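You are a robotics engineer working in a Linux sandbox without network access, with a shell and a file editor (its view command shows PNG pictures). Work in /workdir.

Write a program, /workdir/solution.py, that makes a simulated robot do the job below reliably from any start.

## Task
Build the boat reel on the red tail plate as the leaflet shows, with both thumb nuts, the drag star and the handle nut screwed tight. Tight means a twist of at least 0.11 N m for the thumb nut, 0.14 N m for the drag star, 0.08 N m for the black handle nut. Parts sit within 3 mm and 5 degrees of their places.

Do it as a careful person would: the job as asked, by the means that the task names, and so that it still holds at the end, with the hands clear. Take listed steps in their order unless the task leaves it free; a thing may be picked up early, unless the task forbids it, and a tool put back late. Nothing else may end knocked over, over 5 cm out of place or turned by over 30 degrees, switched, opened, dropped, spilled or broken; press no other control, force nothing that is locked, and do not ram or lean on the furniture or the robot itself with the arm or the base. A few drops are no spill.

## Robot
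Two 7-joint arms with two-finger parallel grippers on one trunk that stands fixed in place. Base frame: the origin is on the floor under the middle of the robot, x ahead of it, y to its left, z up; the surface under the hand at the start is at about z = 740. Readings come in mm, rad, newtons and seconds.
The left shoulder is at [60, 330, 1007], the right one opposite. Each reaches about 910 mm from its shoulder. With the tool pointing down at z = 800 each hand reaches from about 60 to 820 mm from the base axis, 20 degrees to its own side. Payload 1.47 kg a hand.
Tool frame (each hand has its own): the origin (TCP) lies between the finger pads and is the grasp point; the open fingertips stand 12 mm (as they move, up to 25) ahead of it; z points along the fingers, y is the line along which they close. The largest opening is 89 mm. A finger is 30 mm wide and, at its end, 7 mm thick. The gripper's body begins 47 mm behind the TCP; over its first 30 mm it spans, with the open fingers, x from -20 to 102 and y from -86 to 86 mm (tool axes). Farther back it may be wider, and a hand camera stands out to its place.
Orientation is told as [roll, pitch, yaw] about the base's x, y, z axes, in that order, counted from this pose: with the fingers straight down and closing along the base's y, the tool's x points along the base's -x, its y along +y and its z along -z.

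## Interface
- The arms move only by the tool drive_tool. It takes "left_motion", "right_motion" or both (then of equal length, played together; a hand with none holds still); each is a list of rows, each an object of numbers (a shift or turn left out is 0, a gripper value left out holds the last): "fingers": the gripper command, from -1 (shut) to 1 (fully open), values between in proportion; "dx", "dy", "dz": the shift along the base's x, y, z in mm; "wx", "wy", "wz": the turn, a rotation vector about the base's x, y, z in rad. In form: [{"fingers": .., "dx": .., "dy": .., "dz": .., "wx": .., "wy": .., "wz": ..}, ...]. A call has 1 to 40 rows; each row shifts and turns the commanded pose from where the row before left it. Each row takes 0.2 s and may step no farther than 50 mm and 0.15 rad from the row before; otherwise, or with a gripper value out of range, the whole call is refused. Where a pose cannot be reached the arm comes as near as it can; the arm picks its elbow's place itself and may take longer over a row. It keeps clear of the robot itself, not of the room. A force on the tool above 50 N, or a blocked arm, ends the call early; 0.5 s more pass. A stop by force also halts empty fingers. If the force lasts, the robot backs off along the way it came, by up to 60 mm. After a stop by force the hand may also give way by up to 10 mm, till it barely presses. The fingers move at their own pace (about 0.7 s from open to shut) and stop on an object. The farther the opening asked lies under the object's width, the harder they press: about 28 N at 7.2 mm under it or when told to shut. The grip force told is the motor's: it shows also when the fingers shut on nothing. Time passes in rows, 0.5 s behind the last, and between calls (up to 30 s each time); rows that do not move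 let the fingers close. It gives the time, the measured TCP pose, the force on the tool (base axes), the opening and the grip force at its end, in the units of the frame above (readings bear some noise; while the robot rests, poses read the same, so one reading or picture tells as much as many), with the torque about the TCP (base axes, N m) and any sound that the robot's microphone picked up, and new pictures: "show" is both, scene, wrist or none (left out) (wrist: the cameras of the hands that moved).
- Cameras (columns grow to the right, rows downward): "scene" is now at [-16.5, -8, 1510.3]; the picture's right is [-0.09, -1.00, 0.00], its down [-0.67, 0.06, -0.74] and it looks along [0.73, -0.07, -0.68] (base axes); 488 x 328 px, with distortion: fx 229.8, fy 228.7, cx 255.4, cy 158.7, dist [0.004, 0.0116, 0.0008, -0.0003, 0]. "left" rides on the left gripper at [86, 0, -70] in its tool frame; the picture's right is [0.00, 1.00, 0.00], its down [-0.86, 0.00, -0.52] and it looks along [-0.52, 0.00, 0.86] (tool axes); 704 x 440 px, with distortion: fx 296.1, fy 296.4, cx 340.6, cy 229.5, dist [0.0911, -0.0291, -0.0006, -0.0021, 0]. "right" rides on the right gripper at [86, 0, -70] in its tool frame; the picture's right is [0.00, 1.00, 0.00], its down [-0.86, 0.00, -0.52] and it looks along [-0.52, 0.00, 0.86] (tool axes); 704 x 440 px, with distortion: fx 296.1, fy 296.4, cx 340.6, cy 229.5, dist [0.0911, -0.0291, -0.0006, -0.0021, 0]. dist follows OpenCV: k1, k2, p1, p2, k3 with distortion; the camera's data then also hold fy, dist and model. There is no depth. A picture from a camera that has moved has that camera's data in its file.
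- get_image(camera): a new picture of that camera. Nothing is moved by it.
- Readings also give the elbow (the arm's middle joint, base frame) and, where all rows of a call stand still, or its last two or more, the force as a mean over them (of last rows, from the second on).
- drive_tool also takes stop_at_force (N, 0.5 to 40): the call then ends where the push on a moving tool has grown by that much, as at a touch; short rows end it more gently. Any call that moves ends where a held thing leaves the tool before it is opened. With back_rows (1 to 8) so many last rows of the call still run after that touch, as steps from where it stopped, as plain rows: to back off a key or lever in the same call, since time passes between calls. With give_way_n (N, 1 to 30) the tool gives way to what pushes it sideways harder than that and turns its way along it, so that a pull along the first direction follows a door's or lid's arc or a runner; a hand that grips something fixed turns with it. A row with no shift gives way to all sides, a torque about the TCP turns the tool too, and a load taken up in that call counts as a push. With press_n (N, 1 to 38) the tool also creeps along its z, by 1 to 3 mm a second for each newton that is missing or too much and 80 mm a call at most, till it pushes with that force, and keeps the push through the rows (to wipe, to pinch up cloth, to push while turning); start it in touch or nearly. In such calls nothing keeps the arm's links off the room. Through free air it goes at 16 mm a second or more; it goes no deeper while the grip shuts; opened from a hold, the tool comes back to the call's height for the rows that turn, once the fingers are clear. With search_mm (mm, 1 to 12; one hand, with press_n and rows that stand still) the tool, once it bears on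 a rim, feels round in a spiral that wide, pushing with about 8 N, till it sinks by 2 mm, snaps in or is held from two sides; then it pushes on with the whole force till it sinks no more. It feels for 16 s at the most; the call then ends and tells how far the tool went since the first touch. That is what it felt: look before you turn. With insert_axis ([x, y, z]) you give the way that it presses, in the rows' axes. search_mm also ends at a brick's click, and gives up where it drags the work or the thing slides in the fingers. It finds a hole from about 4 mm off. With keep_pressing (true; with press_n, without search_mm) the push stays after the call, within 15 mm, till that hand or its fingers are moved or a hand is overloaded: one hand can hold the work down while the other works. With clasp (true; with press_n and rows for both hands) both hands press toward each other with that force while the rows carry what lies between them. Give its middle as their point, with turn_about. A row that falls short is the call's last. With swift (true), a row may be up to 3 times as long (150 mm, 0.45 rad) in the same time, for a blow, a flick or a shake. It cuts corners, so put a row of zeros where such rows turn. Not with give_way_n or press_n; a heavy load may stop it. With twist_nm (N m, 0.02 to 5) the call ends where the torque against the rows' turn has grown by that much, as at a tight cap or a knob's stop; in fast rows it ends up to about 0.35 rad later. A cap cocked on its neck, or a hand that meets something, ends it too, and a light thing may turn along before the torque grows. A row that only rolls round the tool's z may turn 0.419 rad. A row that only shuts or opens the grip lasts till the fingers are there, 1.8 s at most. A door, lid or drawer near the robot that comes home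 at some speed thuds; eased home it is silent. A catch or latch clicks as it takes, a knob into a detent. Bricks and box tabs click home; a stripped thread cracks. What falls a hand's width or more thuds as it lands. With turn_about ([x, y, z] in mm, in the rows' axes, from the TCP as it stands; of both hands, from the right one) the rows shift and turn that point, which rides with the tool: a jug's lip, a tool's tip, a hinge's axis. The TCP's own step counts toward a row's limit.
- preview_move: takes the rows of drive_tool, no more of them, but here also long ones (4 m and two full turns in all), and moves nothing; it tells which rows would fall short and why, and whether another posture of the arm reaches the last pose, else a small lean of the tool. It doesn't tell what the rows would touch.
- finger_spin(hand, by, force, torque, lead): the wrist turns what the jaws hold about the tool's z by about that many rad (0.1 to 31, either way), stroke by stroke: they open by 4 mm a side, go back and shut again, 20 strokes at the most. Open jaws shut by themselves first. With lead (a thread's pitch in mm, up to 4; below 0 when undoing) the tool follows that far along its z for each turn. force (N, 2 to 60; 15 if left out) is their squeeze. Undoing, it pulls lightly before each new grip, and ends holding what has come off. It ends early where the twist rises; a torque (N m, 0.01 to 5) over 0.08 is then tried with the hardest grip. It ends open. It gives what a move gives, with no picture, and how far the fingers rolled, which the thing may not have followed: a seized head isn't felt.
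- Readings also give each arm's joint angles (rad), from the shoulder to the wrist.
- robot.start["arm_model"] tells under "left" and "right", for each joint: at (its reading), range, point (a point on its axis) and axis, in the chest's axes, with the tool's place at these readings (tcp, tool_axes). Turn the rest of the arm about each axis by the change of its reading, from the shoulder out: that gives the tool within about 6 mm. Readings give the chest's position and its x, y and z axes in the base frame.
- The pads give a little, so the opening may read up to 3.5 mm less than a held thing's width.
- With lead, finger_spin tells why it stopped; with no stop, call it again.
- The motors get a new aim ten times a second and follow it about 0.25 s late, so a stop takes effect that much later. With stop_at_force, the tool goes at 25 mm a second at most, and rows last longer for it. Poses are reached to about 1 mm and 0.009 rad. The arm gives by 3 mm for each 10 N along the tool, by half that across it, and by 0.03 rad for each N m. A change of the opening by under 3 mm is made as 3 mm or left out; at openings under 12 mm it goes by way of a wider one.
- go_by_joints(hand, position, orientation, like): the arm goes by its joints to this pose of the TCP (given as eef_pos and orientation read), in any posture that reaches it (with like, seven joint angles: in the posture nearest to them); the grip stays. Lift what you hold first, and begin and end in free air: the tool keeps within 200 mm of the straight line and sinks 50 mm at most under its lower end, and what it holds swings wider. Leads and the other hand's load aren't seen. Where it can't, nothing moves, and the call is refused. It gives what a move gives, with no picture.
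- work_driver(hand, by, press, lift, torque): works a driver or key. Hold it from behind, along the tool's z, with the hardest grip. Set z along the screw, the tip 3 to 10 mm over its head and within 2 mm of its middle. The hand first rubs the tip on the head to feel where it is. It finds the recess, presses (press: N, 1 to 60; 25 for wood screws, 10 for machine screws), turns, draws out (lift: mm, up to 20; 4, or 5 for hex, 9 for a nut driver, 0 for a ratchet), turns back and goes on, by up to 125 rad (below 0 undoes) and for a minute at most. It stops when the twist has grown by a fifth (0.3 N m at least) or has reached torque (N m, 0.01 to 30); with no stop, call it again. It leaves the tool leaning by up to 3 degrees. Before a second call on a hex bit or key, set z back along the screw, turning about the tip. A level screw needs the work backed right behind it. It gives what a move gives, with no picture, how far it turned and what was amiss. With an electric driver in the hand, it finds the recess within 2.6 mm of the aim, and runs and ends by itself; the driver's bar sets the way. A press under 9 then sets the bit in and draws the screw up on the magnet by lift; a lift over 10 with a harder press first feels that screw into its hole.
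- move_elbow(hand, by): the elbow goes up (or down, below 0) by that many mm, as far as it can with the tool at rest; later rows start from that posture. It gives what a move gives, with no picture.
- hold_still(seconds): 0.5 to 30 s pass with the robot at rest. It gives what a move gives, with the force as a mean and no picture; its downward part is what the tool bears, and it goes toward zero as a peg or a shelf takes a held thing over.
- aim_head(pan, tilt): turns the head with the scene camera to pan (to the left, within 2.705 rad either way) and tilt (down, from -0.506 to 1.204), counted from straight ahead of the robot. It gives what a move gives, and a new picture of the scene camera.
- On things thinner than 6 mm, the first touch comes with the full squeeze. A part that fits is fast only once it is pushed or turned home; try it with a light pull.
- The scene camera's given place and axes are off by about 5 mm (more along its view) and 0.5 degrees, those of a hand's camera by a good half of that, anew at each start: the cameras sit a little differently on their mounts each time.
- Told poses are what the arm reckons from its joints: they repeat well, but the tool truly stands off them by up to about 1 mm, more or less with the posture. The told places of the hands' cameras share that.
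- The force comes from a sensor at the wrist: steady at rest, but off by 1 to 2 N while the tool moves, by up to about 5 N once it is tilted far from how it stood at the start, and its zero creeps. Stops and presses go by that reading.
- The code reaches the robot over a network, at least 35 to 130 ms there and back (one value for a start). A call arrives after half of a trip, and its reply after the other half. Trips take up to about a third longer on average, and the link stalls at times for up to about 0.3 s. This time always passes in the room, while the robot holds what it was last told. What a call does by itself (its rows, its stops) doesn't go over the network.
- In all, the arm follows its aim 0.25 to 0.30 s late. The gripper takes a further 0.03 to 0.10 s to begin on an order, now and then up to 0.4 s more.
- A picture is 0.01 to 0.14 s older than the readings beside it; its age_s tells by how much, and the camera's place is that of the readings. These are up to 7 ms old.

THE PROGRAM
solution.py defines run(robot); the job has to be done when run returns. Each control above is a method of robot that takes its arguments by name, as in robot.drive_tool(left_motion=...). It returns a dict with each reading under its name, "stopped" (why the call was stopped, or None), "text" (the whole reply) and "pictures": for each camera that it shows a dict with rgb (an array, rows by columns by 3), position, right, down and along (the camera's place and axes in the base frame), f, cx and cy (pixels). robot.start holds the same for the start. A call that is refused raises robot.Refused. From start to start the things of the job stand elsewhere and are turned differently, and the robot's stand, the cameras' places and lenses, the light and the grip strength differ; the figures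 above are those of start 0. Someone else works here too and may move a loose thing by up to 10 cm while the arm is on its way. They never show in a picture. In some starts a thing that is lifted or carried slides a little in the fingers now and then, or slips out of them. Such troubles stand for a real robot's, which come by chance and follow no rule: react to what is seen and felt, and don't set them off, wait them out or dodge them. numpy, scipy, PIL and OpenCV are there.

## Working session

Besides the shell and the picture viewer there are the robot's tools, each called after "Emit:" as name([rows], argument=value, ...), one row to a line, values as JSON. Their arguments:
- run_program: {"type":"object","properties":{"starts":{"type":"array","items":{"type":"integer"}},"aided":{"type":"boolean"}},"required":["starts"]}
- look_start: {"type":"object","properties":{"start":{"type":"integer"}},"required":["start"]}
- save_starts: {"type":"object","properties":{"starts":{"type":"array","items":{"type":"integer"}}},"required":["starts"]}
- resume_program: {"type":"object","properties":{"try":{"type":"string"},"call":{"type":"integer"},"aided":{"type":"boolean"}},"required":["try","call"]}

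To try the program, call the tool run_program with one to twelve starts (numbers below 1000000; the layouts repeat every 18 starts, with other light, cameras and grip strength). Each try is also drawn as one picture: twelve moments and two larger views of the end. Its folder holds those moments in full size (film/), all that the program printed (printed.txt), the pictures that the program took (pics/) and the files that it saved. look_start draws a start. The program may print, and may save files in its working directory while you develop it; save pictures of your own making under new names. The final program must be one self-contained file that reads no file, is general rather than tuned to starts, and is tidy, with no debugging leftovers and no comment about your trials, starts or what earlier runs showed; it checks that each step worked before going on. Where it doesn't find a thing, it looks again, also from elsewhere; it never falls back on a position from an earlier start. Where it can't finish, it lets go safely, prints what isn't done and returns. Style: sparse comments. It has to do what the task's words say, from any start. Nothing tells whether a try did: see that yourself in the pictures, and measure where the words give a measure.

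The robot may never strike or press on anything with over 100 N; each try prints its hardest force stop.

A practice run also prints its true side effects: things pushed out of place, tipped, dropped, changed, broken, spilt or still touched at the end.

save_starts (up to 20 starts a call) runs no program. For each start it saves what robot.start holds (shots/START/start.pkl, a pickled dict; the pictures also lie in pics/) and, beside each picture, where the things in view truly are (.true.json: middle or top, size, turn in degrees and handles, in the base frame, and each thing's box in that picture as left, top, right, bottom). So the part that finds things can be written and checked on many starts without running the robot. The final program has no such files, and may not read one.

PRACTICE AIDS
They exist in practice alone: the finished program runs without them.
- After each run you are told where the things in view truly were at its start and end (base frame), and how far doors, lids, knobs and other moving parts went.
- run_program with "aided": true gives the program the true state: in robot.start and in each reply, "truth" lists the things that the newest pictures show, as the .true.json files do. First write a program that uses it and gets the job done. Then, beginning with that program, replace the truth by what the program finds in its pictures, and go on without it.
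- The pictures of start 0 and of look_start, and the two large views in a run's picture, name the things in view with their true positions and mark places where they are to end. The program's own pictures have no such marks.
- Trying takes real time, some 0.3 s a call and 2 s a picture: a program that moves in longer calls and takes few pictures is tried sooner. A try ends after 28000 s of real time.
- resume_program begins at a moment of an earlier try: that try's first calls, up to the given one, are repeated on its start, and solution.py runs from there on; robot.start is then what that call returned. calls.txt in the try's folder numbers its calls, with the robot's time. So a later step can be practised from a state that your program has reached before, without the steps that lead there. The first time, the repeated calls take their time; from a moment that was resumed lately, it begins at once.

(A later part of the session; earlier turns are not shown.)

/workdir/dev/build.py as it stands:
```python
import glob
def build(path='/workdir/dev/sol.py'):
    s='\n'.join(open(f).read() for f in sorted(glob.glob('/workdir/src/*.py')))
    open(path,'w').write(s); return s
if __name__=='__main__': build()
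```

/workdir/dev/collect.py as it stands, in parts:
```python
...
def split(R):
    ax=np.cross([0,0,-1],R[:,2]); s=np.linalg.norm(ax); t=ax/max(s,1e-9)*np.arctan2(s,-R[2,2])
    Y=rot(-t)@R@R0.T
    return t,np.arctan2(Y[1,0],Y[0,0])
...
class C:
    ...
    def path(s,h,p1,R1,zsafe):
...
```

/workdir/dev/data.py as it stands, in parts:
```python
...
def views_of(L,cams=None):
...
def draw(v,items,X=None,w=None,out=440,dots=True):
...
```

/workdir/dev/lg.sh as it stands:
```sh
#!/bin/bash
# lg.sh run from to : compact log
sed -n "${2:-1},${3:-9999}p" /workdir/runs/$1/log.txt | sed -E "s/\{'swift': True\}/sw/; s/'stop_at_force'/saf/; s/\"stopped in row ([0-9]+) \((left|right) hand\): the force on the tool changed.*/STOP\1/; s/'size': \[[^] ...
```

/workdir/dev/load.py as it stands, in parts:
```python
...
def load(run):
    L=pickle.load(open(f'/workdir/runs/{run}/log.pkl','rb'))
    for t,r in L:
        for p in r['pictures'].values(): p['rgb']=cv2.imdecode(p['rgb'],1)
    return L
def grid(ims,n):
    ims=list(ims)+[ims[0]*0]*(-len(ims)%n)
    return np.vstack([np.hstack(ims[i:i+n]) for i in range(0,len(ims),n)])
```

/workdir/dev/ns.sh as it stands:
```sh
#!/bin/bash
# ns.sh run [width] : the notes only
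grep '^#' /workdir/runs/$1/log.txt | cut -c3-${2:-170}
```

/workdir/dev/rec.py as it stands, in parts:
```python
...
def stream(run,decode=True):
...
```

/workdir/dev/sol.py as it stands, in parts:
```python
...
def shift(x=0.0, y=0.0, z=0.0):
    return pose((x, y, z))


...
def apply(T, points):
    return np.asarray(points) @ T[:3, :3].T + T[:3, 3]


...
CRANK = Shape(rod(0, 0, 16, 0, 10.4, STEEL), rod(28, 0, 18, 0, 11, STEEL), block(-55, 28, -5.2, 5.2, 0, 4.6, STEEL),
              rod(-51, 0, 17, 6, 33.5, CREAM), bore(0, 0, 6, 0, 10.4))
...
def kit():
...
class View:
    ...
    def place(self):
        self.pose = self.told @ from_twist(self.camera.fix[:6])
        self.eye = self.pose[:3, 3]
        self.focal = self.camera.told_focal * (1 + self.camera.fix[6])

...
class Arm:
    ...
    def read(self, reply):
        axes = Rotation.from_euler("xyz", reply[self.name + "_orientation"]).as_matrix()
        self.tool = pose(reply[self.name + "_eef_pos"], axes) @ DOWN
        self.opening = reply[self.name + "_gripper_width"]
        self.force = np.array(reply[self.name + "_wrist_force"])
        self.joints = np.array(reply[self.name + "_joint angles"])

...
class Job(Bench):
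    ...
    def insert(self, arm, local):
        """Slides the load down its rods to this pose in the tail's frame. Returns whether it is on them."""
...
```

```bash
cd /workdir; cat > /tmp/st.py <<'E'
import sys,re,glob
for run in sys.argv[1:]:
  for d in sorted(glob.glob('runs/%s*'%run)):
    L=open(d+'/log.txt').read().split('\n'); out=[]; cur=None
    for l in L:
        if l.startswith('# FIT'): cur=[l.split()[2][:5],'']; out.append(cur); picked=False
        if cur is None: continue
        if l.startswith('# PLAN NONE'): cur[1]+='N'
        elif l.startswith('# PLAN') and 'PARK' in l: cur[1]+='K'
        if l.startswith('# INSPECT') and 'False' in l: cur[1]+='?'
        if l.startswith('# PICK'): picked='True' in l; n=0; cur[1]+='' if picked else 'p'
        if l.startswith('# GO FAILED'): cur[1]+='G'
        if l.startswith('# REACH'): cur[1]+='R'
        if 'held thing left' in l: cur[1]+='S'
        if picked and 'stop_at_force' in l and not l.startswith('#'): n+=1
        if l.startswith('# INSERT'): cur[1]+=str(n)+('' if 'True' in l else '!')+' '; picked=False
        if l.startswith('# BITES False'): cur[1]+='b'
        if l.startswith('# HEIGHT None'): cur[1]+='H'
    print(d[5:],' | '.join(a[:3]+' '+b.strip() for a,b in out))
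E
python3 /tmp/st.py 018
```

```text
018_start18 spo ?2 | foo 1 | pil 2 | pil 3 | bri 1 | pin 2 | mai SG0! ?6 | dra 2 | spa 2 | sid 3 | thu 1 | thu 1 | dra 2 | cra 18! 18! 10 | han 1
018_start20 spo 2 | foo KK?KKK2 | pil 2 | pil 7 | bri 1 | pin 4 | mai 2 | dra 2 | spa 2 | sid 6 | thu 1 | thu bbb6 | dra 7 R | cra 3 | han 1
018_start21 spo 2 | foo 2 | pil 2 | pil 2 | bri 1 | pin 1 | mai 2 | dra 2 | spa 2 | sid 6 | thu 1 | thu 1 | dra 9 | cra R1 | han 1
018_start22 spo 2 | foo K2 | pil 4 | pil NNN7 | bri 1 | pin 1 | mai 2 | dra 6 | spa 2 | sid 3 | thu KKSGK1 | thu 1 | dra 1 | cra 10 | han SG0! ?1
018_start23 spo 2 | foo 2 | pil 12 | pil 2 | bri 3 | pin 1 | mai 2 | dra 2 | spa 2 | sid 10 | thu 1 | thu bb6 | dra 1 | cra 2 | han 1
018_start25 spo p2 | foo 2 | pil 4 | pil 15 | bri 1 | pin 7 | mai 2 | dra 4 | spa 7 | sid 4 | thu 1 | thu b3 | dra 18! 2
018_start26 spo 2 | foo 2 | pil 6 | pil 3 | bri 1 | pin 3 G | mai 2 | dra 2 | spa SG0! ?2 | sid 3 | thu 3 | thu 1 | dra SG0! 18! 2
018_start27 spo 2 | foo 2 | pil 2 | pil ?2 | bri 1 | pin G0! 2 G | mai 3 | dra 2 | spa 2 | sid 19! 4 | thu K1 | thu 1 | dra K9 | cra 18! 4 | han KKb2
018_start32 spo ?2 | foo 2 | pil 2 | pil 2 | bri 1 | pin 1 | mai 2 | dra 2 | spa K2 | sid 6 | thu 1 | thu 1 | dra 4 | cra 10 | han 1
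018_start35 spo 2 | foo 2 | pil 2 | pil 2 | bri 1 | pin 3 | mai 2 | dra 2 | spa 2 | sid 19! 3 | thu 1 | thu 1 | dra 2 | cra 3 | han 1
```

```bash
cd /workdir; for s in 18 27 35; do echo == $s; dev/ns.sh 018_start$s 200 | sed -n '/FIT crank/,/FIT handle/p'; done; n=$(grep -n 'FIT crank' runs/018_start18/log.txt | tail -1 | cut -d: -f1); dev/lg.sh 018_start18 $((n+10)) $((n+80)) 150 | grep STOP
```

```text
== 18
FIT crank call 580
INSPECT 1s crank True [745.6 -295.6 768.8] t0 y0 TRUE d[-0.6 0.6 0.2] t0 y0 z752
PLAN 0s crank right  c1.4 [756 -296 782 ln10 sp579 ro-0.1] [689 28 887 ln10 sp621 ro-0.5] goal z857 t0 tipz 5.0
PICK True
GRIP moved 0.3 -0.7 1.0 0.0 1.3 0.3 e0.79 n118 [679.6 26.8 903.8] t2 y1 TRUE d[-1.6 0.2 -0.8] t0 y0 z886
REEL [690.4 49.8 751.5] y1.0 TRUE 690 50 y1 z752
GRIP moved 0.0 0.2 0.3 0.0 0.7 0.1 e0.80 n119 [679.8 26.9 888.5] t0 y1 TRUE d[-1.8 0.1 -1.5] t2 y0 z868
REEL [690.1 49.8 751.8] y0.9 TRUE 689 50 y0 z752
GRIP moved -0.1 0.0 0.0 -0.0 0.3 -0.1 e0.79 n119 [679.0 27.4 881.7] t0 y1 TRUE d[-2.0 0.6 -1.7] t3 y0 z861
REEL [689.6 50.7 751.9] y1.0 TRUE 689 50 y0 z752
GRIP moved 0.1 -0.3 0.1 -0.0 0.4 0.1 e0.80 n115 [677.7 25.8 881.0] t1 y1 TRUE d[-1.7 0.2 -2.0] t2 y0 z861
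REEL [688.6 49.7 752.1] y1.4 TRUE 688 50 y0 z752
INSERT False h37.1
GRIP moved -1.1 1.0 -0.0 -0.0 0.4 -0.3 e0.76 n117 [449.1 -1.8 783.6] t0 y112 TRUE d[-0.1 -0.2 -1.6] t2 y112 z764
INSPECT 0s crank True [450.0 0.1 756.7] t0 y112 TRUE d[-0.0 0.9 0.3] t0 y112 z740
PLAN 1s crank right  c1.6 [446 9 770 ln10 sp427 ro1.5] [688 27 888 ln10 sp620 ro-0.5] goal z858 t0 tipz 5.0
PICK True
GRIP moved 1.5 -0.7 1.0 0.0 1.5 0.6 e0.78 n116 [680.0 25.5 905.3] t1 y2 TRUE d[-2.0 0.5 -1.3] t0 y2 z887
REEL [690.0 50.2 751.7] y1.1 TRUE 690 50 y0 z752
GRIP moved -0.1 -0.2 0.3 -0.0 0.8 -0.1 e0.80 n114 [679.2 26.6 880.5] t1 y1 TRUE d[-2.2 0.4 -1.5] t1 y0 z861
REEL [689.5 50.1 751.8] y1.2 TRUE 689 50 y0 z752
GRIP moved -0.1 0.3 0.1 0.0 0.6 0.0 e0.80 n115 [677.5 26.5 880.7] t1 y1 TRUE d[-1.5 0.5 -1.7] t2 y0 z861
REEL [688.7 50.2 752.1] y1.3 TRUE 688 50 y0 z752
GRIP moved 0.2 0.0 -0.2 -0.0 -0.2 0.1 e0.80 n114 [675.3 25.2 882.6] t0 y2 TRUE d[-2.3 0.8 -1.6] t3 y0 z862
REEL [687.9 49.4 752.8] y1.9 TRUE 688 50 y0 z751
INSERT False h36.7
GRIP moved -1.2 1.0 -0.1 0.0 -0.1 -0.0 e0.75 n119 [447.8 -1.4 783.3] t1 y113 TRUE d[0.2 -0.6 -1.3] t3 y113 z762
INSPECT 0s crank True [448.8 0.2 756.7] t0 y113 TRUE d[-0.8 0.8 0.3] t0 y113 z740
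PLAN 1s crank right  c3.6 [445 9 770 ln10 sp426 ro1.5] [687 26 888 ln10 sp619 ro-0.5] goal z859 t0 tipz 5.0
PICK True
GRIP moved 1.7 -0.3 0.4 -0.0 0.6 0.7 e0.76 n121 [679.1 25.2 905.4] t0 y3 TRUE d[-1.1 0.8 -0.4] t0 y2 z888
REEL [689.7 50.2 751.7] y1.6 TRUE 689 50 y0 z752
GRIP moved -0.3 -0.3 0.5 0.0 0.9 0.1 e0.79 n118 [678.6 26.3 879.9] t1 y2 TRUE d[-1.6 0.7 -1.9] t1 y0 z860
REEL [689.2 50.1 752.0] y1.4 TRUE 689 50 y0 z752
GRIP moved -0.0 0.2 0.1 -0.0 0.5 -0.0 e0.79 n117 [677.2 26.2 880.0] t1 y2 TRUE d[-1.2 0.8 -2.0] t2 y0 z860
REEL [688.2 50.0 752.2] y1.4 TRUE 688 50 y0 z752
GRIP moved 0.3 -0.2 -0.0 -0.0 -0.2 0.1 e0.78 n115 [674.9 25.4 879.7] t0 y2 TRUE d[-1.9 0.6 -1.7] t3 y2 z859
REEL [687.6 49.6 752.8] y2.2 TRUE 687 50 y0 z751
INSERT True h1.7
HEIGHT 0.43874803052085554 [677.2 26.2 875.6] t0 y2 TRUE d[0.8 0.8 0.4] t2 y2 z857
FIT handle nut call 759
== 27
FIT crank call 614
INSPECT 1s crank True [744.0 -394.6 768.8] t0 y0 TRUE d[1.0 -0.4 0.2] t0 y0 z752
PLAN 0s crank right  c0.5 [753 -395 781 ln5 sp599 ro0.1] [688 -73 887 ln5 sp595 ro-0.4] goal z858 t0 tipz 4.0
PICK True
GRIP moved -0.1 0.6 0.5 -0.0 1.0 1.0 e0.67 n124 [679.4 -73.5 905.1] t1 y3 TRUE d[-0.4 0.5 -1.1] t0 y2 z887
REEL [689.6 -48.8 751.5] y1.2 TRUE 690 -49 y1 z752
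GRIP moved 0.2 0.1 0.3 0.0 0.6 0.1 e0.69 n123 [679.0 -72.5 880.1] t1 y2 TRUE d[-1.0 0.5 -1.1] t1 y0 z861
REEL [689.4 -49.0 751.6] y1.0 TRUE 689 -49 y0 z752
GRIP moved -0.1 0.2 0.0 0.0 0.3 -0.0 e0.68 n124 [677.9 -72.0 879.4] t0 y1 TRUE d[-0.9 0.0 -1.4] t2 y0 z860
REEL [689.1 -48.8 751.9] y0.7 TRUE 689 -49 y0 z752
GRIP moved -0.0 -0.2 0.1 0.0 0.6 0.2 e0.69 n123 [677.2 -73.8 879.3] t0 y1 TRUE d[-1.2 -0.2 -1.3] t2 y0 z860
REEL [688.7 -49.6 752.0] y0.6 TRUE 689 -50 y0 z752
INSERT False h36.0
GRIP moved 0.7 0.2 0.1 0.0 0.9 -0.0 e0.68 n122 [448.9 2.9 782.0] t1 y112 TRUE d[1.1 -0.9 -1.0] t2 y112 z763
INSPECT 0s crank True [451.1 0.4 756.7] t0 y113 TRUE d[-0.1 -0.4 0.3] t0 y113 z740
PLAN 0s crank right  c0.6 [447 11 768 ln0 sp439 ro1.3] [689 -73 886 ln0 sp616 ro-0.4] goal z858 t0 tipz 3.0
PICK True
GRIP moved -1.2 0.6 0.1 0.0 0.8 0.8 e0.70 n128 [676.4 -72.5 904.0] t1 y1 TRUE d[-0.4 0.5 0.0] t0 y0 z887
REEL [689.2 -49.4 751.2] y0.5 TRUE 690 -50 y0 z752
GRIP moved -0.8 0.3 -0.3 0.0 0.5 0.0 e0.70 n130 [677.5 -73.0 898.8] t1 y0 TRUE d[0.5 0.0 0.2] t1 y0 z881
REEL [689.0 -49.2 751.3] y0.3 TRUE 690 -50 y0 z752
GRIP moved -0.1 -0.1 0.0 0.1 0.2 0.1 e0.68 n129 [678.1 -72.5 881.1] t0 y0 TRUE d[-0.1 0.5 -0.1] t2 y0 z863
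REEL [688.5 -49.1 751.6] y0.2 TRUE 689 -50 y0 z752
INSERT True h1.3
HEIGHT -1.0722155277820775 [677.3 -72.2 874.3] t0 y0 TRUE d[1.7 -0.8 1.7] t2 y0 z857
FIT handle nut call 706
== 35
FIT crank call 521
INSPECT 0s crank True [643.9 -394.4 768.8] t0 y-0 TRUE d[1.1 -0.6 0.2] t0 y0 z752
PLAN 0s crank right  c-0.1 [655 -394 780 ln0 sp523 ro0.1] [590 -73 886 ln0 sp528 ro-0.4] goal z858 t0 tipz 3.0
PICK True
GRIP moved 0.2 -0.2 0.2 0.0 0.1 0.1 e0.72 n130 [578.0 -73.3 904.8] t0 y1 TRUE d[0.0 -0.7 0.2] t0 y0 z888
REEL [588.8 -49.5 752.2] y0.5 TRUE 590 -51 y0 z752
GRIP moved -0.1 0.0 0.5 0.0 1.0 -0.1 e0.71 n131 [577.9 -72.9 900.5] t1 y0 TRUE d[0.1 -0.1 -0.5] t0 y0 z883
REEL [588.8 -49.7 752.3] y0.3 TRUE 590 -51 y0 z752
GRIP moved -0.3 -0.1 0.2 0.0 1.0 0.1 e0.73 n123 [577.5 -72.8 890.8] t1 y0 TRUE d[0.5 -0.2 -0.8] t1 y0 z872
REEL [588.6 -49.4 752.8] y0.2 TRUE 589 -50 y0 z752
INSERT True h1.5
HEIGHT -0.42818530505883245 [577.5 -72.4 875.5] t0 y0 TRUE d[1.5 -0.6 0.5] t3 y0 z857
FIT handle nut call 541
592 1329.9 crank  {saf: 3.5} r[689.3 27.0 895.8|0 0.199 -3.124] F[1.9 -0.4 -0.3] M[-0.04 0.08 0.01] w16.0 g24 [STOP14
```

```bash
cd /workdir; n=$(grep -n 'FIT crank' runs/018_start18/log.txt | tail -1 | cut -d: -f1); dev/lg.sh 018_start18 $((n+10)) $((n+50)) 130;  n=$(grep -n 'FIT crank' runs/018_start35/log.txt | tail -1 | cut -d: -f1); dev/lg.sh 018_start35 $((n+10)) $((n+170)) 150 | cut -c1-160
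```

```text
588 1320.9 crank   r[755.5 -294.7 817.9|0 0.171 -3.138] F[0.8 0.5 0.0] M[-0.08 0.13 0.00] w16.0 g24 
# PICK True
589 1324.5 crank  sw r[688.8 27.8 915.8|0 0.171 -3.122] F[0.5 0.5 -0.3] M[-0.09 0.09 -0.01] w16.0 g24 
# GRIP moved 0.3 -0.7 1.0 0.0 1.3 0.3 e0.79 n118 [679.6 26.8 903.8] t2 y1 TRUE d[-1.6 0.2 -0.8] t0 y0 z886
# REEL [690.4 49.8 751.5] y1.0 TRUE 690 50 y1 z752
590 1325.6 crank   r[688.6 27.5 912.1|0 0.195 -3.133] F[0.7 0.4 0.3] M[-0.06 0.13 0.00] w16.0 g24 
591 1326.5 crank   r[688.8 27.6 911.1|0 0.195 -3.131] F[0.6 0.7 0.2] M[-0.11 0.10 -0.01] w16.0 g24 
592 1329.9 crank  {saf: 3.5} r[689.3 27.0 895.8|0 0.199 -3.124] F[1.9 -0.4 -0.3] M[-0.04 0.08 0.01] w16.0 g24 [STOP14
593 1331.0 crank   r[688.5 27.6 900.3|0 0.202 -3.135] F[2.6 -0.8 0.1] M[-0.09 0.04 -0.01] w16.0 g24 
# GRIP moved 0.0 0.2 0.3 0.0 0.7 0.1 e0.80 n119 [679.8 26.9 888.5] t0 y1 TRUE d[-1.8 0.1 -1.5] t2 y0 z868
# REEL [690.1 49.8 751.8] y0.9 TRUE 689 50 y0 z752
594 1332.0 crank   r[688.1 27.9 900.4|0 0.213 -3.135] F[3.0 -1.1 0.4] M[-0.08 0.08 -0.01] w16.0 g24 
595 1335.2 crank  {saf: 5} r[688.5 27.5 889.6|0 0.218 -3.134] F[3.1 -1.5 4.2] M[-0.17 0.07 0.00] w16.0 g24 
596 1337.1 crank   r[687.5 28.0 893.5|0 0.213 -3.135] F[3.1 -0.4 -0.5] M[-0.17 0.08 -0.01] w16.0 g24 
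# GRIP moved -0.1 0.0 0.0 -0.0 0.3 -0.1 e0.79 n119 [679.0 27.4 881.7] t0 y1 TRUE d[-2.0 0.6 -1.7] t3 y0 z861
# REEL [689.6 50.7 751.9] y1.0 TRUE 689 50 y0 z752
597 1338.0 crank   r[687.2 28.4 893.9|0 0.213 -3.135] F[3.3 -0.9 -0.2] M[-0.11 0.03 0.00] w16.0 g24 
598 1340.3 crank  {saf: 6} r[688.3 27.8 889.7|0 0.220 -3.137] F[3.8 -2.9 4.5] M[-0.17 0.07 -0.01] w16.0 g24 
599 1342.0 crank   r[686.5 28.4 893.3|0 0.213 -3.135] F[3.0 -0.9 -0.8] M[-0.09 0.05 -0.01] w16.0 g24 
600 1342.8 crank   r[686.9 27.7 894.2|0 0.213 -3.135] F[2.7 0.1 -0.7] M[-0.09 0.00 0.00] w16.0 g24 
601 1345.1 crank  {saf: 7} r[688.4 27.2 889.4|0 0.218 -3.136] F[2.6 -1.2 5.2] M[-0.14 0.05 -0.01] w16.0 g24 
602 1346.8 crank   r[687.0 27.3 893.0|0 0.213 -3.135] F[3.3 0.8 -0.8] M[-0.13 0.05 -0.02] w16.0 g24 
603 1347.6 crank   r[688.2 28.1 893.6|0 0.213 -3.134] F[2.4 -2.2 0.6] M[-0.13 0.07 -0.01] w16.0 g24 
604 1349.8 crank  {saf: 8} r[688.9 27.7 889.5|0 0.215 -3.136] F[0.4 -4.2 5.7] M[-0.24 0.14 -0.02] w16.0 g24 
605 1351.5 crank   r[688.2 28.8 893.0|0 0.211 -3.134] F[1.7 -1.8 -0.6] M[-0.14 0.08 -0.01] w16.0 g24 
606 1352.5 crank   r[685.6 28.0 893.5|0 0.215 -3.135] F[3.5 -0.5 -0.3] M[-0.08 -0.03 0.00] w16.0 g24 
607 1354.8 crank  {saf: 9} r[687.1 27.5 889.7|0 0.220 -3.135] F[4.5 -1.0 4.0] M[-0.15 0.01 -0.01] w16.0 g24 
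608 1356.5 crank   r[685.7 27.5 893.5|0 0.213 -3.135] F[3.1 -0.5 -0.4] M[-0.08 0.03 0.00] w16.0 g24 
609 1357.5 crank   r[688.3 27.5 893.6|0 0.213 -3.135] F[2.6 -0.7 -0.3] M[-0.06 0.05 -0.01] w16.0 g24 
610 1359.8 crank  {saf: 9} r[688.5 27.2 889.0|0 0.216 -3.134] F[1.2 -1.3 6.5] M[-0.12 0.11 -0.02] w16.0 g24 
611 1361.4 crank   r[688.5 27.5 892.2|0 0.211 -3.135] F[3.0 0.3 -0.2] M[-0.10 0.05 0.00] w16.0 g24 
612 1362.5 crank   r[687.4 29.0 893.4|0 0.215 -3.135] F[2.9 -2.4 1.1] M[-0.16 0.00 -0.02] w16.0 g24 
613 1364.7 crank  {saf: 9} r[688.6 27.9 889.4|0 0.218 -3.136] F[2.2 -4.1 4.8] M[-0.24 0.02 -0.02] w16.0 g24 
614 1366.4 crank   r[686.5 29.4 891.9|0 0.213 -3.135] F[2.8 -1.4 -0.7] M[-0.17 0.02 -0.01] w16.0 g24 
615 1367.4 crank   r[685.8 27.4 892.8|0 0.213 -3.135] F[2.7 1.0 -0.7] M[-0.08 0.00 -0.02] w16.0 g24 
616 1369.7 crank  {saf: 9} r[687.6 27.0 889.3|0 0.222 -3.135] F[4.7 1.3 3.9] M[-0.11 -0.01 -0.02] w16.0 g24 
617 1371.3 crank   r[686.0 26.7 892.7|0 0.213 -3.135] F[3.4 1.1 -0.8] M[-0.06 0.06 -0.01] w16.0 g23 
# GRIP moved 0.1 -0.3 0.1 -0.0 0.4 0.1 e0.80 n115 [677.7 25.8 881.0] t1 y1 TRUE d[-1.7 0.2 -2.0] t2 y0 z861
# REEL [688.6 49.7 752.1] y1.4 TRUE 688 50 y0 z752
618 1372.5 crank   r[688.4 27.7 893.0|0 0.223 -3.126] F[1.6 -1.1 0.3] M[-0.18 0.06 -0.03] w16.0 g24 
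619 1374.7 crank  {saf: 9} r[688.3 27.8 889.5|0 0.227 -3.126] F[1.1 -2.4 5.6] M[-0.19 0.16 -0.03] w16.0 g24 
# PICK True
529 1260.1 crank  sw r[588.4 -73.0 915.8|0 0 -3.126] F[1.0 0.7 0.3] M[-0.11 0.19 0.02] w15.9 g28 
# GRIP moved 0.2 -0.2 0.2 0.0 0.1 0.1 e0.72 n130 [578.0 -73.3 904.8] t0 y1 TRUE d[0.0 -0.7 0.2] t0 y0 z888
# REEL [588.8 -49.5 752.2] y0.5 TRUE 590 -51 y0 z752
530 1261.3 crank   r[587.4 -73.0 911.5|0 0 -3.135] F[0.8 0.9 0.3] M[-0.13 0.16 0.03] w15.9 g28 
531 1262.2 crank   r[588.5 -71.9 910.7|0 0 -3.133] F[1.2 0.6 0.8] M[-0.10 0.21 0.02] w15.9 g28 
532 1264.1 crank  {saf: 3.5} r[588.5 -72.1 907.1|0 0 -3.133] F[1.7 0.2 0.8] M[-0.12 0.14 0.02] w15.9 g28 [STOP6
533 1265.2 crank   r[588.2 -72.6 910.8|0 0 -3.133] F[0.9 0.5 0.1] M[-0.08 0.18 0.02] w15.9 g28 
# GRIP moved -0.1 0.0 0.5 0.0 1.0 -0.1 e0.71 n131 [577.9 -72.9 900.5] t1 y0 TRUE d[0.1 -0.1 -0.5] t0 y0 z883
# REEL [588.8 -49.7 752.3] y0.3 TRUE 590 -51 y0 z752
534 1266.2 crank   r[586.7 -72.5 909.2|0 0.019 -3.133] F[0.4 1.1 0.8] M[-0.17 0.10 0.02] w15.9 g28 
535 1267.1 crank   r[588.1 -72.6 909.5|0 0.019 -3.133] F[0.4 0.8 0.7] M[-0.12 0.11 0.02] w15.9 g28 
536 1270.2 crank  {saf: 3.5} r[588.7 -72.9 897.4|0 0.019 -3.135] F[3.1 1.0 -0.1] M[-0.11 0.10 0.04] w15.9 g28 [STOP12
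537 1271.3 crank   r[587.6 -72.4 900.9|0 0.021 -3.135] F[2.8 -0.2 -0.5] M[-0.11 0.07 0.02] w15.9 g28 
# GRIP moved -0.3 -0.1 0.2 0.0 1.0 0.1 e0.73 n123 [577.5 -72.8 890.8] t1 y0 TRUE d[0.5 -0.2 -0.8] t1 y0 z872
# REEL [588.6 -49.4 752.8] y0.2 TRUE 589 -50 y0 z752
538 1272.3 crank   r[586.2 -71.5 902.2|0 0.040 3.142] F[2.8 -0.3 0.6] M[-0.14 0.05 0.02] w15.9 g28 
539 1276.0 crank  {saf: 6} r[588.5 -72.2 887.3|0 0.044 3.138] F[3.6 -2.6 4.3] M[-0.13 0.14 0.02] w15.9 g28 
# INSERT True h1.5
540 1277.5 crank   r[588.5 -72.2 887.3|0 0.045 3.138] F[1.0 0.7 0.9] M[-0.11 0.19 0.02] w24.9 g0 
541 1279.8 crank   r[583.2 -70.9 939.1|0 0.045 3.138] F[0.7 0.6 1.0] M[-0.09 0.16 0.02] w24.9 g0 
# HEIGHT -0.42818530505883245 [577.5 -72.4 875.5] t0 y0 TRUE d[1.5 -0.6 0.5] t3 y0 z857
# FIT handle nut call 541
542 1282.8 handle_nut  sw r[441.3 -147.8 818.1|0 -0.291 -3.118] F[1.1 0.9 0.8] M[-0.14 0.16 0.07] w88.8 g0 
543 1286.9 handle_nut  sw r[468.5 -159.2 821.6|0.095 -0.237 -1.084] F[1.1 0.2 1.1] M[-0.01 0.24 -0.01] w88.8 g0 
544 1290.1 handle_nut  sw r[538.5 -461.0 981.0|0 0 3.136] F[1.0 0.7 0.7] M[-0.11 0.19 0.03] w88.8 g0 
545 1294.4 handle_nut  sw l[449.0 -144.4 798.4|-0.066 0.107 1.293] F[-0.1 0.7 -0.4] M[-0.08 -0.02 0.01] w88.8 g0 
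# INSPECT 2s handle nut True [453.6 -149.8 747.4] t0 y-99 TRUE d[0.4 -0.2 0.6] t0 y96 z740
# PLAN 1s handle nut left  c0.3 [454 -150 768 ln0 sp545 ro0.2] [589 -72 898 ln0 sp604 ro0.7] goal z870 t0 tipz 3.0
546 1297.4 handle_nut  sw l[454.2 -149.7 822.4|0 0 2.473] F[-0.2 0.5 -0.4] M[-0.04 -0.03 0.00] w29.7 g0 
547 1299.5 handle_nut  {saf: 5} l[454.0 -150.6 789.7|0 0 2.471] F[0.0 0.5 -0.3] M[-0.04 -0.02 0.01] w29.7 g0 
548 1302.0 handle_nut  {saf: 4} l[453.9 -150.5 768.0|0 0 2.471] F[0.0 0.4 -0.1] M[-0.04 -0.02 0.02] w29.7 g0 
549 1303.2 handle_nut   l[453.9 -150.5 768.1|0 0 2.471] F[-0.1 0.4 -0.1] M[-0.04 -0.02 0.01] w18.3 g27 
550 1305.5 handle_nut   l[453.9 -150.3 803.4|0 0 2.471] F[-0.2 0.6 -0.3] M[-0.06 -0.04 0.01] w18.3 g28 
# PICK True
551 1308.8 handle_nut  sw l[589.5 -72.5 916.5|0 0 -3.138] F[0.0 0.6 -0.2] M[-0.06 -0.01 0.01] w18.3 g28 
# GRIP moved 0.4 0.4 -0.1 -0.3 0.2 0.0 e0.69 n36 [589.7 -72.7 895.8] t1 y-60 TRUE d[0.3 0.7 0.2] t0 y136 z888
# REEL [588.8 -49.8 751.9] y0.0 TRUE 590 -50 y0 z752
552 1310.1 handle_nut   l[588.3 -72.7 911.7|0 0 -3.138] F[-0.2 0.4 -0.5] M[-0.01 -0.04 0.01] w18.3 g28 
553 1311.1 handle_nut   l[588.2 -72.7 910.2|0 0 -3.138] F[-0.1 0.5 -0.4] M[-0.05 -0.02 0.01] w18.3 g28 
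554 1313.0 handle_nut  {saf: 3.5} l[589.2 -73.2 904.4|0 0 -3.138] F[1.1 -0.4 0.2] M[-0.07 -0.05 0.00] w18.3 g28 [STOP6
555 1316.5 handle_nut  {'swift': False} l[590.1 -73.2 904.3|0 0 1.545] F[1.1 0.9 -1.2] M[-0.09 -0.01 0.02] w18.3 g28 
# stroke 1.60/1.60 0.13   589.6 -73.4 F 1.1 0.9 -1.2
556 1318.0 handle_nut   l[589.7 -72.9 904.5|0 0 1.545] F[0.7 0.7 -6.9] M[-0.10 -0.12 0.03] w18.3 g28 
557 1319.3 handle_nut   l[589.9 -73.1 904.6|0 0 1.545] F[0.3 0.5 -4.9] M[-0.04 -0.04 0.01] w18.3 g27 
# BITES True w-0.2 True
# INSERT True h7.6
558 1321.3 handle_nut   l[590.1 -73.4 904.5|0 0 1.545] F[-0.3 0.7 -0.2] M[-0.08 -0.05 0.01] w27.3 g0 
559 1322.8 handle_nut   l[589.7 -72.9 923.4|0 0 1.545] F[-0.3 0.5 -0.1] M[-0.04 -0.06 0.00] w27.3 g0 
# STROKES ('left', '225 deg', '[589 -73 896 ln0 sp604 ro1.7]')
560 1326.8 handle_nut  sw l[589.2 -73.3 916.0|0 0 -2.101] F[-0.3 0.4 -0.1] M[-0.03 -0.05 0.01] w27.3 g0 
# REEL [589.6 -51.6 751.7] y0.0 TRUE 590 -51 y-1 z752
561 1329.0 handle_nut  {saf: 4} l[588.9 -74.4 903.5|0 0 -2.101] F[-0.2 0.6 -0.1] M[-0.05 -0.05 0.00] w27.3 g0 
562 1330.1 handle_nut   l[589.7 -74.4 903.9|0 0 -2.098] F[2.1 -0.7 0.1] M[-0.01 -0.04 0.02] w18.3 g28 
563 1334.4 handle_nut  {'swift': True, 'twist_nm': 0.07} l[590.1 -74.2 903.2|0 0 0.263] F[2.2 0.9 -0.3] M[-0.11 -0.10 -0.01] w18.3 g28 
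# stroke 3.92/3.92 0.28 0.07  589.8 -74.7 F 2.2 0.9 -0.3
564 1335.5 handle_nut   l[589.7 -74.6 903.4|0 0 0.264] F[-0.1 0.7 -0.3] M[-0.09 -0.02 0.01] w27.3 g0 
565 1338.8 handle_nut  sw l[589.6 -74.7 903.3|0 0 -2.098] F[-0.2 0.5 -0.4] M[-0.04 -0.05 0.01] w27.3 g0 
566 1339.9 handle_nut   l[589.6 -74.8 903.7|0 0 -2.099] F[1.0 -0.3 -0.5] M[-0.05 -0.04 0.00] w18.3 g28 
567 1345.7 handle_nut  {'swift': True, 'twist_nm': 0.07} l[590.4 -74.4 903.0|0 0 0.260] F[2.1 1.2 0.0] M[-0.07 -0.08 -0.02] w18.3 g28 
# stroke 3.92/3.92 0.28 0.07  590.0 -74.7 F 2.1 1.2 0.0
568 1346.8 handle_nut   l[590.2 -75.0 903.3|0 0 0.262] F[-0.4 0.5 -0.4] M[-0.05 -0.08 0.00] w27.3 g0 
569 1350.1 handle_nut  sw l[589.9 -75.1 903.5|0 0 -2.100] F[-0.3 0.5 -0.1] M[-0.05 -0.07 0.00] w27.3 g0 
570 1351.2 handle_nut   l[590.1 -74.9 903.5|0 0 -2.100] F[-0.3 0.6 -0.2] M[-0.08 -0.07 0.01] w18.3 g28 
571 1356.6 handle_nut  {'swift': True, 'twist_nm': 0.07} l[590.6 -74.2 903.1|0 0 0.262] F[-0.3 1.5 -0.4] M[-0.05 -0.10 -0.01] w18.3 g28 
# stroke 3.92/3.92 0.28 0.07  590.2 -74.7 F -0.3 1.5 -0.4
572 1357.7 handle_nut   l[590.1 -74.8 903.3|0 0 0.262] F[-0.3 0.6 -0.4] M[-0.07 -0.06 0.00] w27.3 g0 
573 1361.0 handle_nut  sw l[590.0 -74.4 902.4|0 0 -2.097] F[-0.4 0.8 -0.5] M[-0.09 -0.07 0.01] w27.3 g0 
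574 1362.1 handle_nut   l[590.1 -74.5 902.2|0 0 -2.099] F[0.6 0.3 -0.4] M[-0.10 -0.06 -0.01] w18.3 g28 
575 1368.4 handle_nut  {'swift': True, 'twist_nm': 0.07} l[589.9 -74.1 901.9|0 0 0.265] F[1.1 0.2 -0.3] M[-0.11 -0.12 -0.02] w18.3 g28 
# stroke 3.92/3.93 0.28 0.07  590.2 -74.7 F 1.1 0.2 -0.3
576 1370.3 handle_nut   l[589.5 -74.3 902.7|0 0 0.264] F[-0.3 0.8 -0.5] M[-0.09 -0.06 0.00] w27.3 g0 
577 1373.6 handle_nut  sw l[590.2 -74.1 902.3|0 0 -2.093] F[-0.5 0.6 -0.3] M[-0.05 -0.09 0.00] w27.3 g0 
578 1374.7 handle_nut   l[590.0 -74.7 901.9|0 0 -2.094] F[-1.0 0.6 -0.4] M[-0.07 -0.11 0.00] w18.3 g28 
579 1379.0 handle_nut  {'swift': True, 'twist_nm': 0.07} l[590.3 -74.4 901.5|0 0 0.257] F[1.9 0.9 -0.4] M[-0.16 -0.25 0.01] w18.3 g28 
# stroke 3.93/3.93 0.28 0.07  590.3 -74.7 F 1.9 0.9 -0.4
580 1380.5 handle_nut   l[589.8 -75.4 901.8|0 0 0.262] F[-0.6 0.8 -0.4] M[-0.09 -0.12 -0.01] w27.3 g0 
581 1383.8 handle_nut  sw l[589.7 -74.6 901.5|0 0 -2.100] F[-0.3 0.5 0.0] M[-0.05 -0.06 0.00] w27.3 g0 
582 1384.9 handle_nut   l[589.7 -74.7 901.4|0 0 -2.101] F[-0.2 0.4 0.0] M[-0.06 -0.09 0.00] w18.3 g28 
583 1390.0 handle_nut  {'swift': True, 'twist_nm': 0.07} l[590.3 -74.5 900.9|0 0 0.261] F[-0.5 1.3 -0.3] M[-0.09 -0.06 -0.02] w18.3 g28 
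# stroke 3.92/3.92 0.28 0.07  590.4 -74.7 F -0.5 1.3 -0.3
584 1391.1 handle_nut   l[590.3 -74.8 901.1|0 0 0.261] F[-0.5 0.7 -0.4] M[-0.07 -0.09 -0.01] w27.3 g0 
585 1394.4 handle_nut  sw l[590.7 -74.7 901.1|0 0 -2.098] F[-0.1 0.8 -0.4] M[-0.08 -0.04 0.00] w27.3 g0 
586 1395.5 handle_nut   l[590.3 -74.5 900.9|0 0 -2.099] F[-1.9 1.8 -0.3] M[-0.08 -0.06 0.01] w18.3 g28 
587 1399.4 handle_nut  {'swift': True, 'twist_nm': 0.07} l[589.9 -74.5 900.4|0 0 0.260] F[-0.9 1.2 -0.3] M[-0.09 -0.05 -0.03] w18.3 g28 
# stroke 3.92/3.92 0.28 0.07  590.3 -74.6 F -0.9 1.2 -0.3
588 1400.5 handle_nut   l[589.9 -74.6 900.5|0 0 0.262] F[-0.3 0.7 -0.2] M[-0.07 -0.07 -0.01] w27.3 g0 
589 1403.9 handle_nut  sw l[590.0 -74.6 900.3|0 0 -2.101] F[-0.4 1.0 -0.6] M[-0.09 -0.07 -0.01] w27.3 g0 
590 1405.0 handle_nut   l[590.1 -74.6 900.1|0 0 -2.100] F[-1.2 1.3 -0.1] M[-0.09 -0.12 0.00] w18.3 g28 
591 1410.7 handle_nut  {'swift': True, 'twist_nm': 0.07} l[590.6 -74.2 899.7|0 0 0.267] F[-0.6 0.8 -2.1] M[-0.16 -0.14 -0.02] w18.3 g28 
# stroke 3.92/3.92 0.28 0.07  590.2 -74.6 F -0.6 0.8 -2.1
592 1412.6 handle_nut   l[590.3 -74.3 900.8|0 0 0.267] F[-0.5 1.0 -0.2] M[-0.12 -0.10 0.00] w27.3 g0 
593 1415.9 handle_nut  sw l[589.7 -74.3 900.2|0 0 -2.096] F[-0.5 0.7 0.0] M[-0.08 -0.09 0.00] w27.3 g0 
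594 1417.0 handle_nut   l[589.9 -74.7 899.7|0 0 -2.096] F[0.2 0.0 -0.2] M[-0.09 -0.09 0.00] w18.3 g28 
595 1421.7 handle_nut  {'swift': True, 'twist_nm': 0.07} l[590.5 -74.6 899.2|0 0 0.262] F[-0.8 3.3 -0.1] M[-0.07 -0.06 -0.02] w18.3 g28 
# stroke 3.93/3.92 0.28 0.07  590.2 -74.6 F -0.8 3.3 -0.1
596 1422.8 handle_nut   l[590.3 -74.5 899.7|0 0 0.262] F[-0.5 0.9 -0.1] M[-0.10 -0.08 0.00] w27.3 g0 
597 1426.1 handle_nut  sw l[590.5 -75.1 898.6|0 0 -2.105] F[-0.4 0.9 -0.1] M[-0.11 -0.06 -0.01] w27.3 g0 
598 1427.2 handle_nut   l[590.1 -75.0 898.6|0 0 -2.105] F[-2.2 2.1 0.1] M[-0.12 -0.10 0.00] w18.3 g28 
599 1432.1 handle_nut  {'swift': True, 'twist_nm': 0.07} l[590.4 -74.0 898.2|0 0 0.262] F[1.3 0.5 0.0] M[-0.15 -0.16 -0.02] w18.3 g28 
# stroke 3.92/3.92 0.28 0.07  590.1 -74.4 F 1.3 0.5 0.0
600 1433.2 handle_nut   l[590.4 -74.2 899.4|0 0 0.264] F[-0.5 1.1 0.0] M[-0.14 -0.10 0.00] w27.3 g0 
601 1436.5 handle_nut  sw l[590.5 -74.6 898.7|0 0 -2.098] F[-0.4 1.0 0.0] M[-0.11 -0.08 -0.01] w27.3 g0 
602 1437.6 handle_nut   l[590.2 -74.5 898.5|0 0 -2.098] F[-2.0 1.9 0.2] M[-0.12 -0.08 0.01] w18.3 g28 
603 1438.5 handle_nut  {'swift': True, 'twist_nm': 0.07} l[590.1 -74.5 898.5|0 0 -2.103] F[-0.7 1.1 0.0] M[-0.14 -0.08 -0.02] w18.0 g28 ['stopped in r
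# stroke 0.01/3.92 0.28 0.07 STOP 590.0 -74.4 F -0.7 1.1 0.0
604 1439.6 handle_nut   l[590.1 -74.5 898.5|0 0 -2.103] F[-0.5 1.1 0.0] M[-0.13 -0.09 -0.01] w27.3 g0 
605 1441.0 handle_nut  sw l[590.0 -74.5 897.4|0 0 -2.103] F[-0.4 1.1 0.1] M[-0.14 -0.07 -0.01] w27.3 g0 
606 1442.0 handle_nut   l[590.1 -74.5 897.5|0 0 -2.103] F[-0.3 1.3 0.3] M[-0.15 -0.08 -0.01] w18.0 g28 
607 1449.2 handle_nut  {'swift': False, 'twist_nm': 0.09} l[590.2 -74.5 897.3|0 0 2.625] F[-0.4 0.8 0.0] M[-0.09 -0.09 -0.13] w18.0 g28 ['stopped in r
# stroke 1.56/3.92 0.05 0.09 STOP 590.0 -74.4 F -0.4 0.8 0.0
608 1450.3 handle_nut   l[590.2 -74.5 897.4|0 0 2.636] F[-0.7 1.1 0.2] M[-0.13 -0.12 0.00] w27.3 g0 
609 1451.7 handle_nut  sw l[590.2 -74.5 897.4|0 0 2.636] F[-0.6 1.0 0.1] M[-0.12 -0.10 0.00] w27.3 g0 
610 1452.8 handle_nut   l[590.3 -74.5 897.6|0 0 2.627] F[-0.4 0.8 0.1] M[-0.11 -0.11 0.00] w18.0 g28 
611 1453.7 handle_nut  {'swift': False, 'twist_nm': 0.09} l[590.3 -74.5 897.6|0 0 2.620] F[-0.1 1.0 0.1] M[-0.13 -0.04 -0.13] w18.0 g27 ['stopped in r
# stroke 0.01/2.36 0.05 0.09 STOP 590.0 -74.4 F -0.1 1.0 0.1
612 1454.8 handle_nut   l[590.3 -74.5 897.6|0 0 2.620] F[-0.5 1.1 0.0] M[-0.13 -0.08 -0.01] w27.3 g0 
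613 1456.1 handle_nut  sw l[590.3 -74.6 897.6|0 0 2.620] F[-0.5 1.1 0.3] M[-0.13 -0.08 0.00] w27.3 g0 
614 1457.2 handle_nut   l[590.4 -74.7 897.9|0 0 2.620] F[-0.2 1.0 0.7] M[-0.14 -0.08 0.00] w18.0 g28 
615 1458.2 handle_nut  {'swift': False, 'twist_nm': 0.12} l[590.3 -74.6 897.9|0 0 2.607] F[-0.4 1.2 0.1] M[-0.14 -0.09 -0.13] w18.0 g28 ['stopped in r
# stroke 0.01/2.35 0.05 0.12 STOP 590.1 -74.4 F -0.4 1.2 0.1
616 1459.3 handle_nut   l[590.3 -74.7 897.9|0 0 2.614] F[-0.6 1.0 0.0] M[-0.12 -0.09 -0.01] w27.3 g0 
617 1461.0 handle_nut   l[589.9 -74.3 926.1|0 0 2.614] F[-0.6 0.9 -0.2] M[-0.10 -0.11 -0.01] w27.3 g0 
# SCREWED [589.6 -74.6 876.1] t0 y149 TRUE d[0.4 0.6 0.9] t0 y-129 z869
618 1464.1 handle_nut  sw l[540.4 460.8 979.8|0 0 -3.135] F[-0.3 1.0 0.0] M[-0.11 -0.06 0.00] w27.3 g0 
# END cpu 76
```

```bash
cd /workdir; cat dev/rec.py; cat > /tmp/tr.py <<'E'
import sys; sys.path.insert(0,'/workdir/dev')
from rec import stream
run,name=sys.argv[1:3]; last=None
for i,x in enumerate(stream(run)):
    r=x[-1] if isinstance(x[-1],dict) else [y for y in x if isinstance(y,dict)][-1]
    ts=[(t['centre'],t['yaw'],t['tilt']) for t in r.get('truth',[]) if t['name']==name]
    if ts and ts!=last: print(i,r.get('t'),ts, bool(r.get('pictures'))); last=ts
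E
python3 /tmp/tr.py 018_start35 'crank handle' | tail -20
```

```text
"""Dev-only wrapper: logs every call (arguments, reply, pictures) to log.pkl as a stream."""
import pickle, cv2, numpy as np, time
class Rec:
    def __init__(s,robot,n0=0):
        s._r=robot; s.start=robot.start; s.Refused=robot.Refused; s.n=n0; s.tag=''
        s._f=open('log.pkl','wb'); s._t=open('log.txt','w'); s._keep('start',{},robot.start)
    def note(s,*a): print(*a,file=s._t,flush=True)
    def _keep(s,name,kw,r):
        r=dict(r); r['pictures']={c:{**p,'rgb':cv2.imencode('.png',p['rgb'])[1]} for c,p in r.get('pictures',{}).items()}
        r['call']=(s.n,name,kw); pickle.dump((s.tag,r),s._f); s._f.flush()
        if name=='start' or 't' not in r: return
        hs=[h for h in('left','right') if h+'_motion' in kw or kw.get('hand')==h]
        o={k:v for k,v in kw.items() if 'motion' not in k and k not in('show','hand')}
        x=[l for l in r['text'].split('\n') if l and not l.startswith(('t:','left_','right_','chest','head','left joints','right joints'))]
        f=lambda v,d:' '.join('%.*f'%(d,a) for a in v)
        s.note(s.n,'%.1f'%r['t'],s.tag,'' if name=='drive_tool' else name,o or '',*['%s[%s|%s] F[%s] M[%s] w%.1f g%.0f'%(h[0],f(r[h+'_eef_pos'],1),f(r[h+'_orientation'],3),f(r[h+'_wrist_force'],1),f(r[h+'_wrist_torque'],2),r[h+'_gripper_width'],r[h+'_gripper_force']) for h in hs],x or '')
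    def __getattr__(s,name):
        fn=getattr(s._r,name)
        def call(**kw):
            r=fn(**kw); s.n+=1; s._keep(name,kw,r); return r
        return call
def stream(run,decode=True):
    out=[]
    with open(f'/workdir/runs/{run}/log.pkl','rb') as f:
        while True:
            try: t,r=pickle.load(f)
            except (EOFError,pickle.UnpicklingError): break
            if decode:
                for p in r['pictures'].values(): p['rgb']=cv2.imdecode(p['rgb'],1)
            out.append((t,r))
    return out
534 1266.2 [([577.0, -73.0, 898.0], -89.0, 1)] False
535 1267.1 [([578.0, -73.0, 898.0], -89.0, 1)] False
536 1270.2 [([579.0, -74.0, 886.0], -89.0, 1)] False
537 1271.3 [([578.0, -73.0, 890.0], -89.0, 1)] True
538 1272.3 [([577.0, -72.0, 891.0], -90.0, 3)] False
539 1276.0 [([579.0, -73.0, 876.0], -90.0, 2)] False
540 1277.5 [([579.0, -73.0, 876.0], -91.0, 3)] False
554 1313.0 [([579.0, -73.0, 876.0], -89.0, 2)] False
555 1316.5 [([579.0, -73.0, 876.0], -90.0, 2)] False
558 1321.3 [([579.0, -74.0, 876.0], -90.0, 2)] False
597 1426.1 [([579.0, -75.0, 876.0], -89.0, 2)] False
599 1432.1 [([579.0, -74.0, 876.0], -89.0, 2)] False
601 1436.5 [([580.0, -76.0, 876.0], -75.0, 2)] False
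602 1437.6 [([580.0, -77.0, 876.0], -74.0, 2)] False
607 1449.2 [([580.0, -77.0, 876.0], -75.0, 2)] False
608 1450.3 [([580.0, -77.0, 876.0], -74.0, 2)] False
610 1452.8 [([580.0, -77.0, 876.0], -76.0, 2)] False
612 1454.8 [([579.0, -76.0, 876.0], -78.0, 2)] False
613 1456.1 [([579.0, -76.0, 876.0], -79.0, 2)] False
614 1457.2 [([579.0, -76.0, 876.0], -78.0, 2)] False
```

```bash
cd /workdir; cat dev/data.py | head -60; cat dev/load.py; grep -h -i crank alltrue.txt | head -3; ls runs/018_start35 runs/018_start35/film
```

```text
import sys,pickle; sys.path.insert(0,'/workdir/dev')
import build; build.build()
from sol import *
np.set_printoptions(precision=2,suppress=True,linewidth=200)
from load import load,grid
from rec import stream
RUNS=['007_start%d'%s for s in (1,2,4,5,7,8,9,14,17)]+['006_start13']
def tool_of(r,h): return pose(r[h+'_eef_pos'],Rotation.from_euler('xyz',r[h+'_orientation']).as_matrix()@np.diag([-1.,1,-1]))
def views_of(L,cams=None):
    cams=cams or {}; out=[]; last=None
    for tag,r in L:
        if 't' in r: last=r
        for h,p in r['pictures'].items():
            if h=='scene': continue
            if h not in cams: cams[h]=Camera(p)
            v=View(cams[h],p,tool_of(last,h),last[h+'_gripper_width']); v.tag=tag; v.hand=h; v.truth=r.get('truth',[]); v.r=last; out.append(v)
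    return cams,out
def truths(V,name):
    for v in V:
        for t in v.truth:
            if name in t['name']: return t
def draw(v,items,X=None,w=None,out=440,dots=True):
    im=v.rgb[:,:,::-1]
    if X is None: c=np.array([352,220.]); s=1.; size=(704,440)
    else:
        c=v.project(np.array(X,float)); wp=w*v.focal[0]/((X-v.eye)@v.pose[:3,2]); s=out/2/wp; size=(out,out)
    M=np.array([[s,0,size[0]/2-s*c[0]],[0,s,size[1]/2-s*c[1]]]); im=cv2.warpAffine(im,M,size,flags=cv2.INTER_CUBIC)
    for i,(sh,T) in enumerate(items):
        t=Trace(v,sh,T,items[:i]+items[i+1:],2)
        for p in t.pixels@M[:,:2].T+M[:,2]: cv2.circle(im,tuple((p*16).astype(int)),14 if X is not None else 8,(0,255,0),-1,cv2.LINE_AA,4)
    return im
import pickle,cv2,numpy as np
def load(run):
    L=pickle.load(open(f'/workdir/runs/{run}/log.pkl','rb'))
    for t,r in L:
        for p in r['pictures'].values(): p['rgb']=cv2.imdecode(p['rgb'],1)
    return L
def grid(ims,n):
    ims=list(ims)+[ims[0]*0]*(-len(ims)%n)
    return np.vstack([np.hstack(ims[i:i+n]) for i in range(0,len(ims),n)])
    crank handle       [745, -295, 769] [18, 97, 34] yaw -90.0 tilt 0 [752.0, 786.0] 
    crank handle       [643, -396, 769] [18, 97, 34] yaw -88.0 tilt 0 [752.0, 786.0] 
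    crank handle       [703, -328, 769] [18, 97, 34] yaw -90.0 tilt 0 [752.0, 786.0] 
runs/018_start35:
calls.txt
ck115.pkl
ck130.pkl
ck144.pkl
ck161.pkl
ck249.pkl
ck25.pkl
ck352.pkl
ck39.pkl
ck451.pkl
ck521.pkl
ck54.pkl
ck541.pkl
ck68.pkl
ck82.pkl
ck95.pkl
film
film.png
log.pkl
log.txt
pics
printed.txt
sol_used.py
solution.py

runs/018_start35/film:
00_0s.png
01_41s.png
02_108s.png
03_158s.png
04_225s.png
05_361s.png
06_507s.png
07_775s.png
08_907s.png
09_1059s.png
10_1310s.png
11_1464s.png
```

```bash
cd /workdir; cat > /tmp/v1.py <<'E'
import sys; sys.path.insert(0,'/workdir/dev')
from data import *
import wrap
L=stream('018_start35'); cams,V=views_of(L)
s=pickle.load(open('runs/018_start35/ck541.pkl','rb'))
for a,t in zip(('left','right'),s['arms']): cams[a].fix=t['fix']; cams[a].white=t['white']
for v in V: v.place()
ims=[]
P=kit()
for v in V:
    n=v.r['call'][0]
    if n in (522,523,541,551,560,617):
        T=s['poses'][13] if n>530 else None
        if T is None:
            T=shift(654.9,-394.4,752)
        ims.append(draw(v,[(CRANK,T)],apply(T,(-10,0,10)),60,440)); print(n,v.eye)
cv2.imwrite('v/a.png',grid(ims,3))
E
python3 /tmp/v1.py
```

```text
522 [ 733.  -462.2  917.6]
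523 [ 693.3 -270.7  907.9]
541 [ 664.3  -72.3 1014.5]
551 [675.5 -73.8 985. ]
560 [634.    0.2 984.2]
617 [ 663.8 -119.2  994.6]
```

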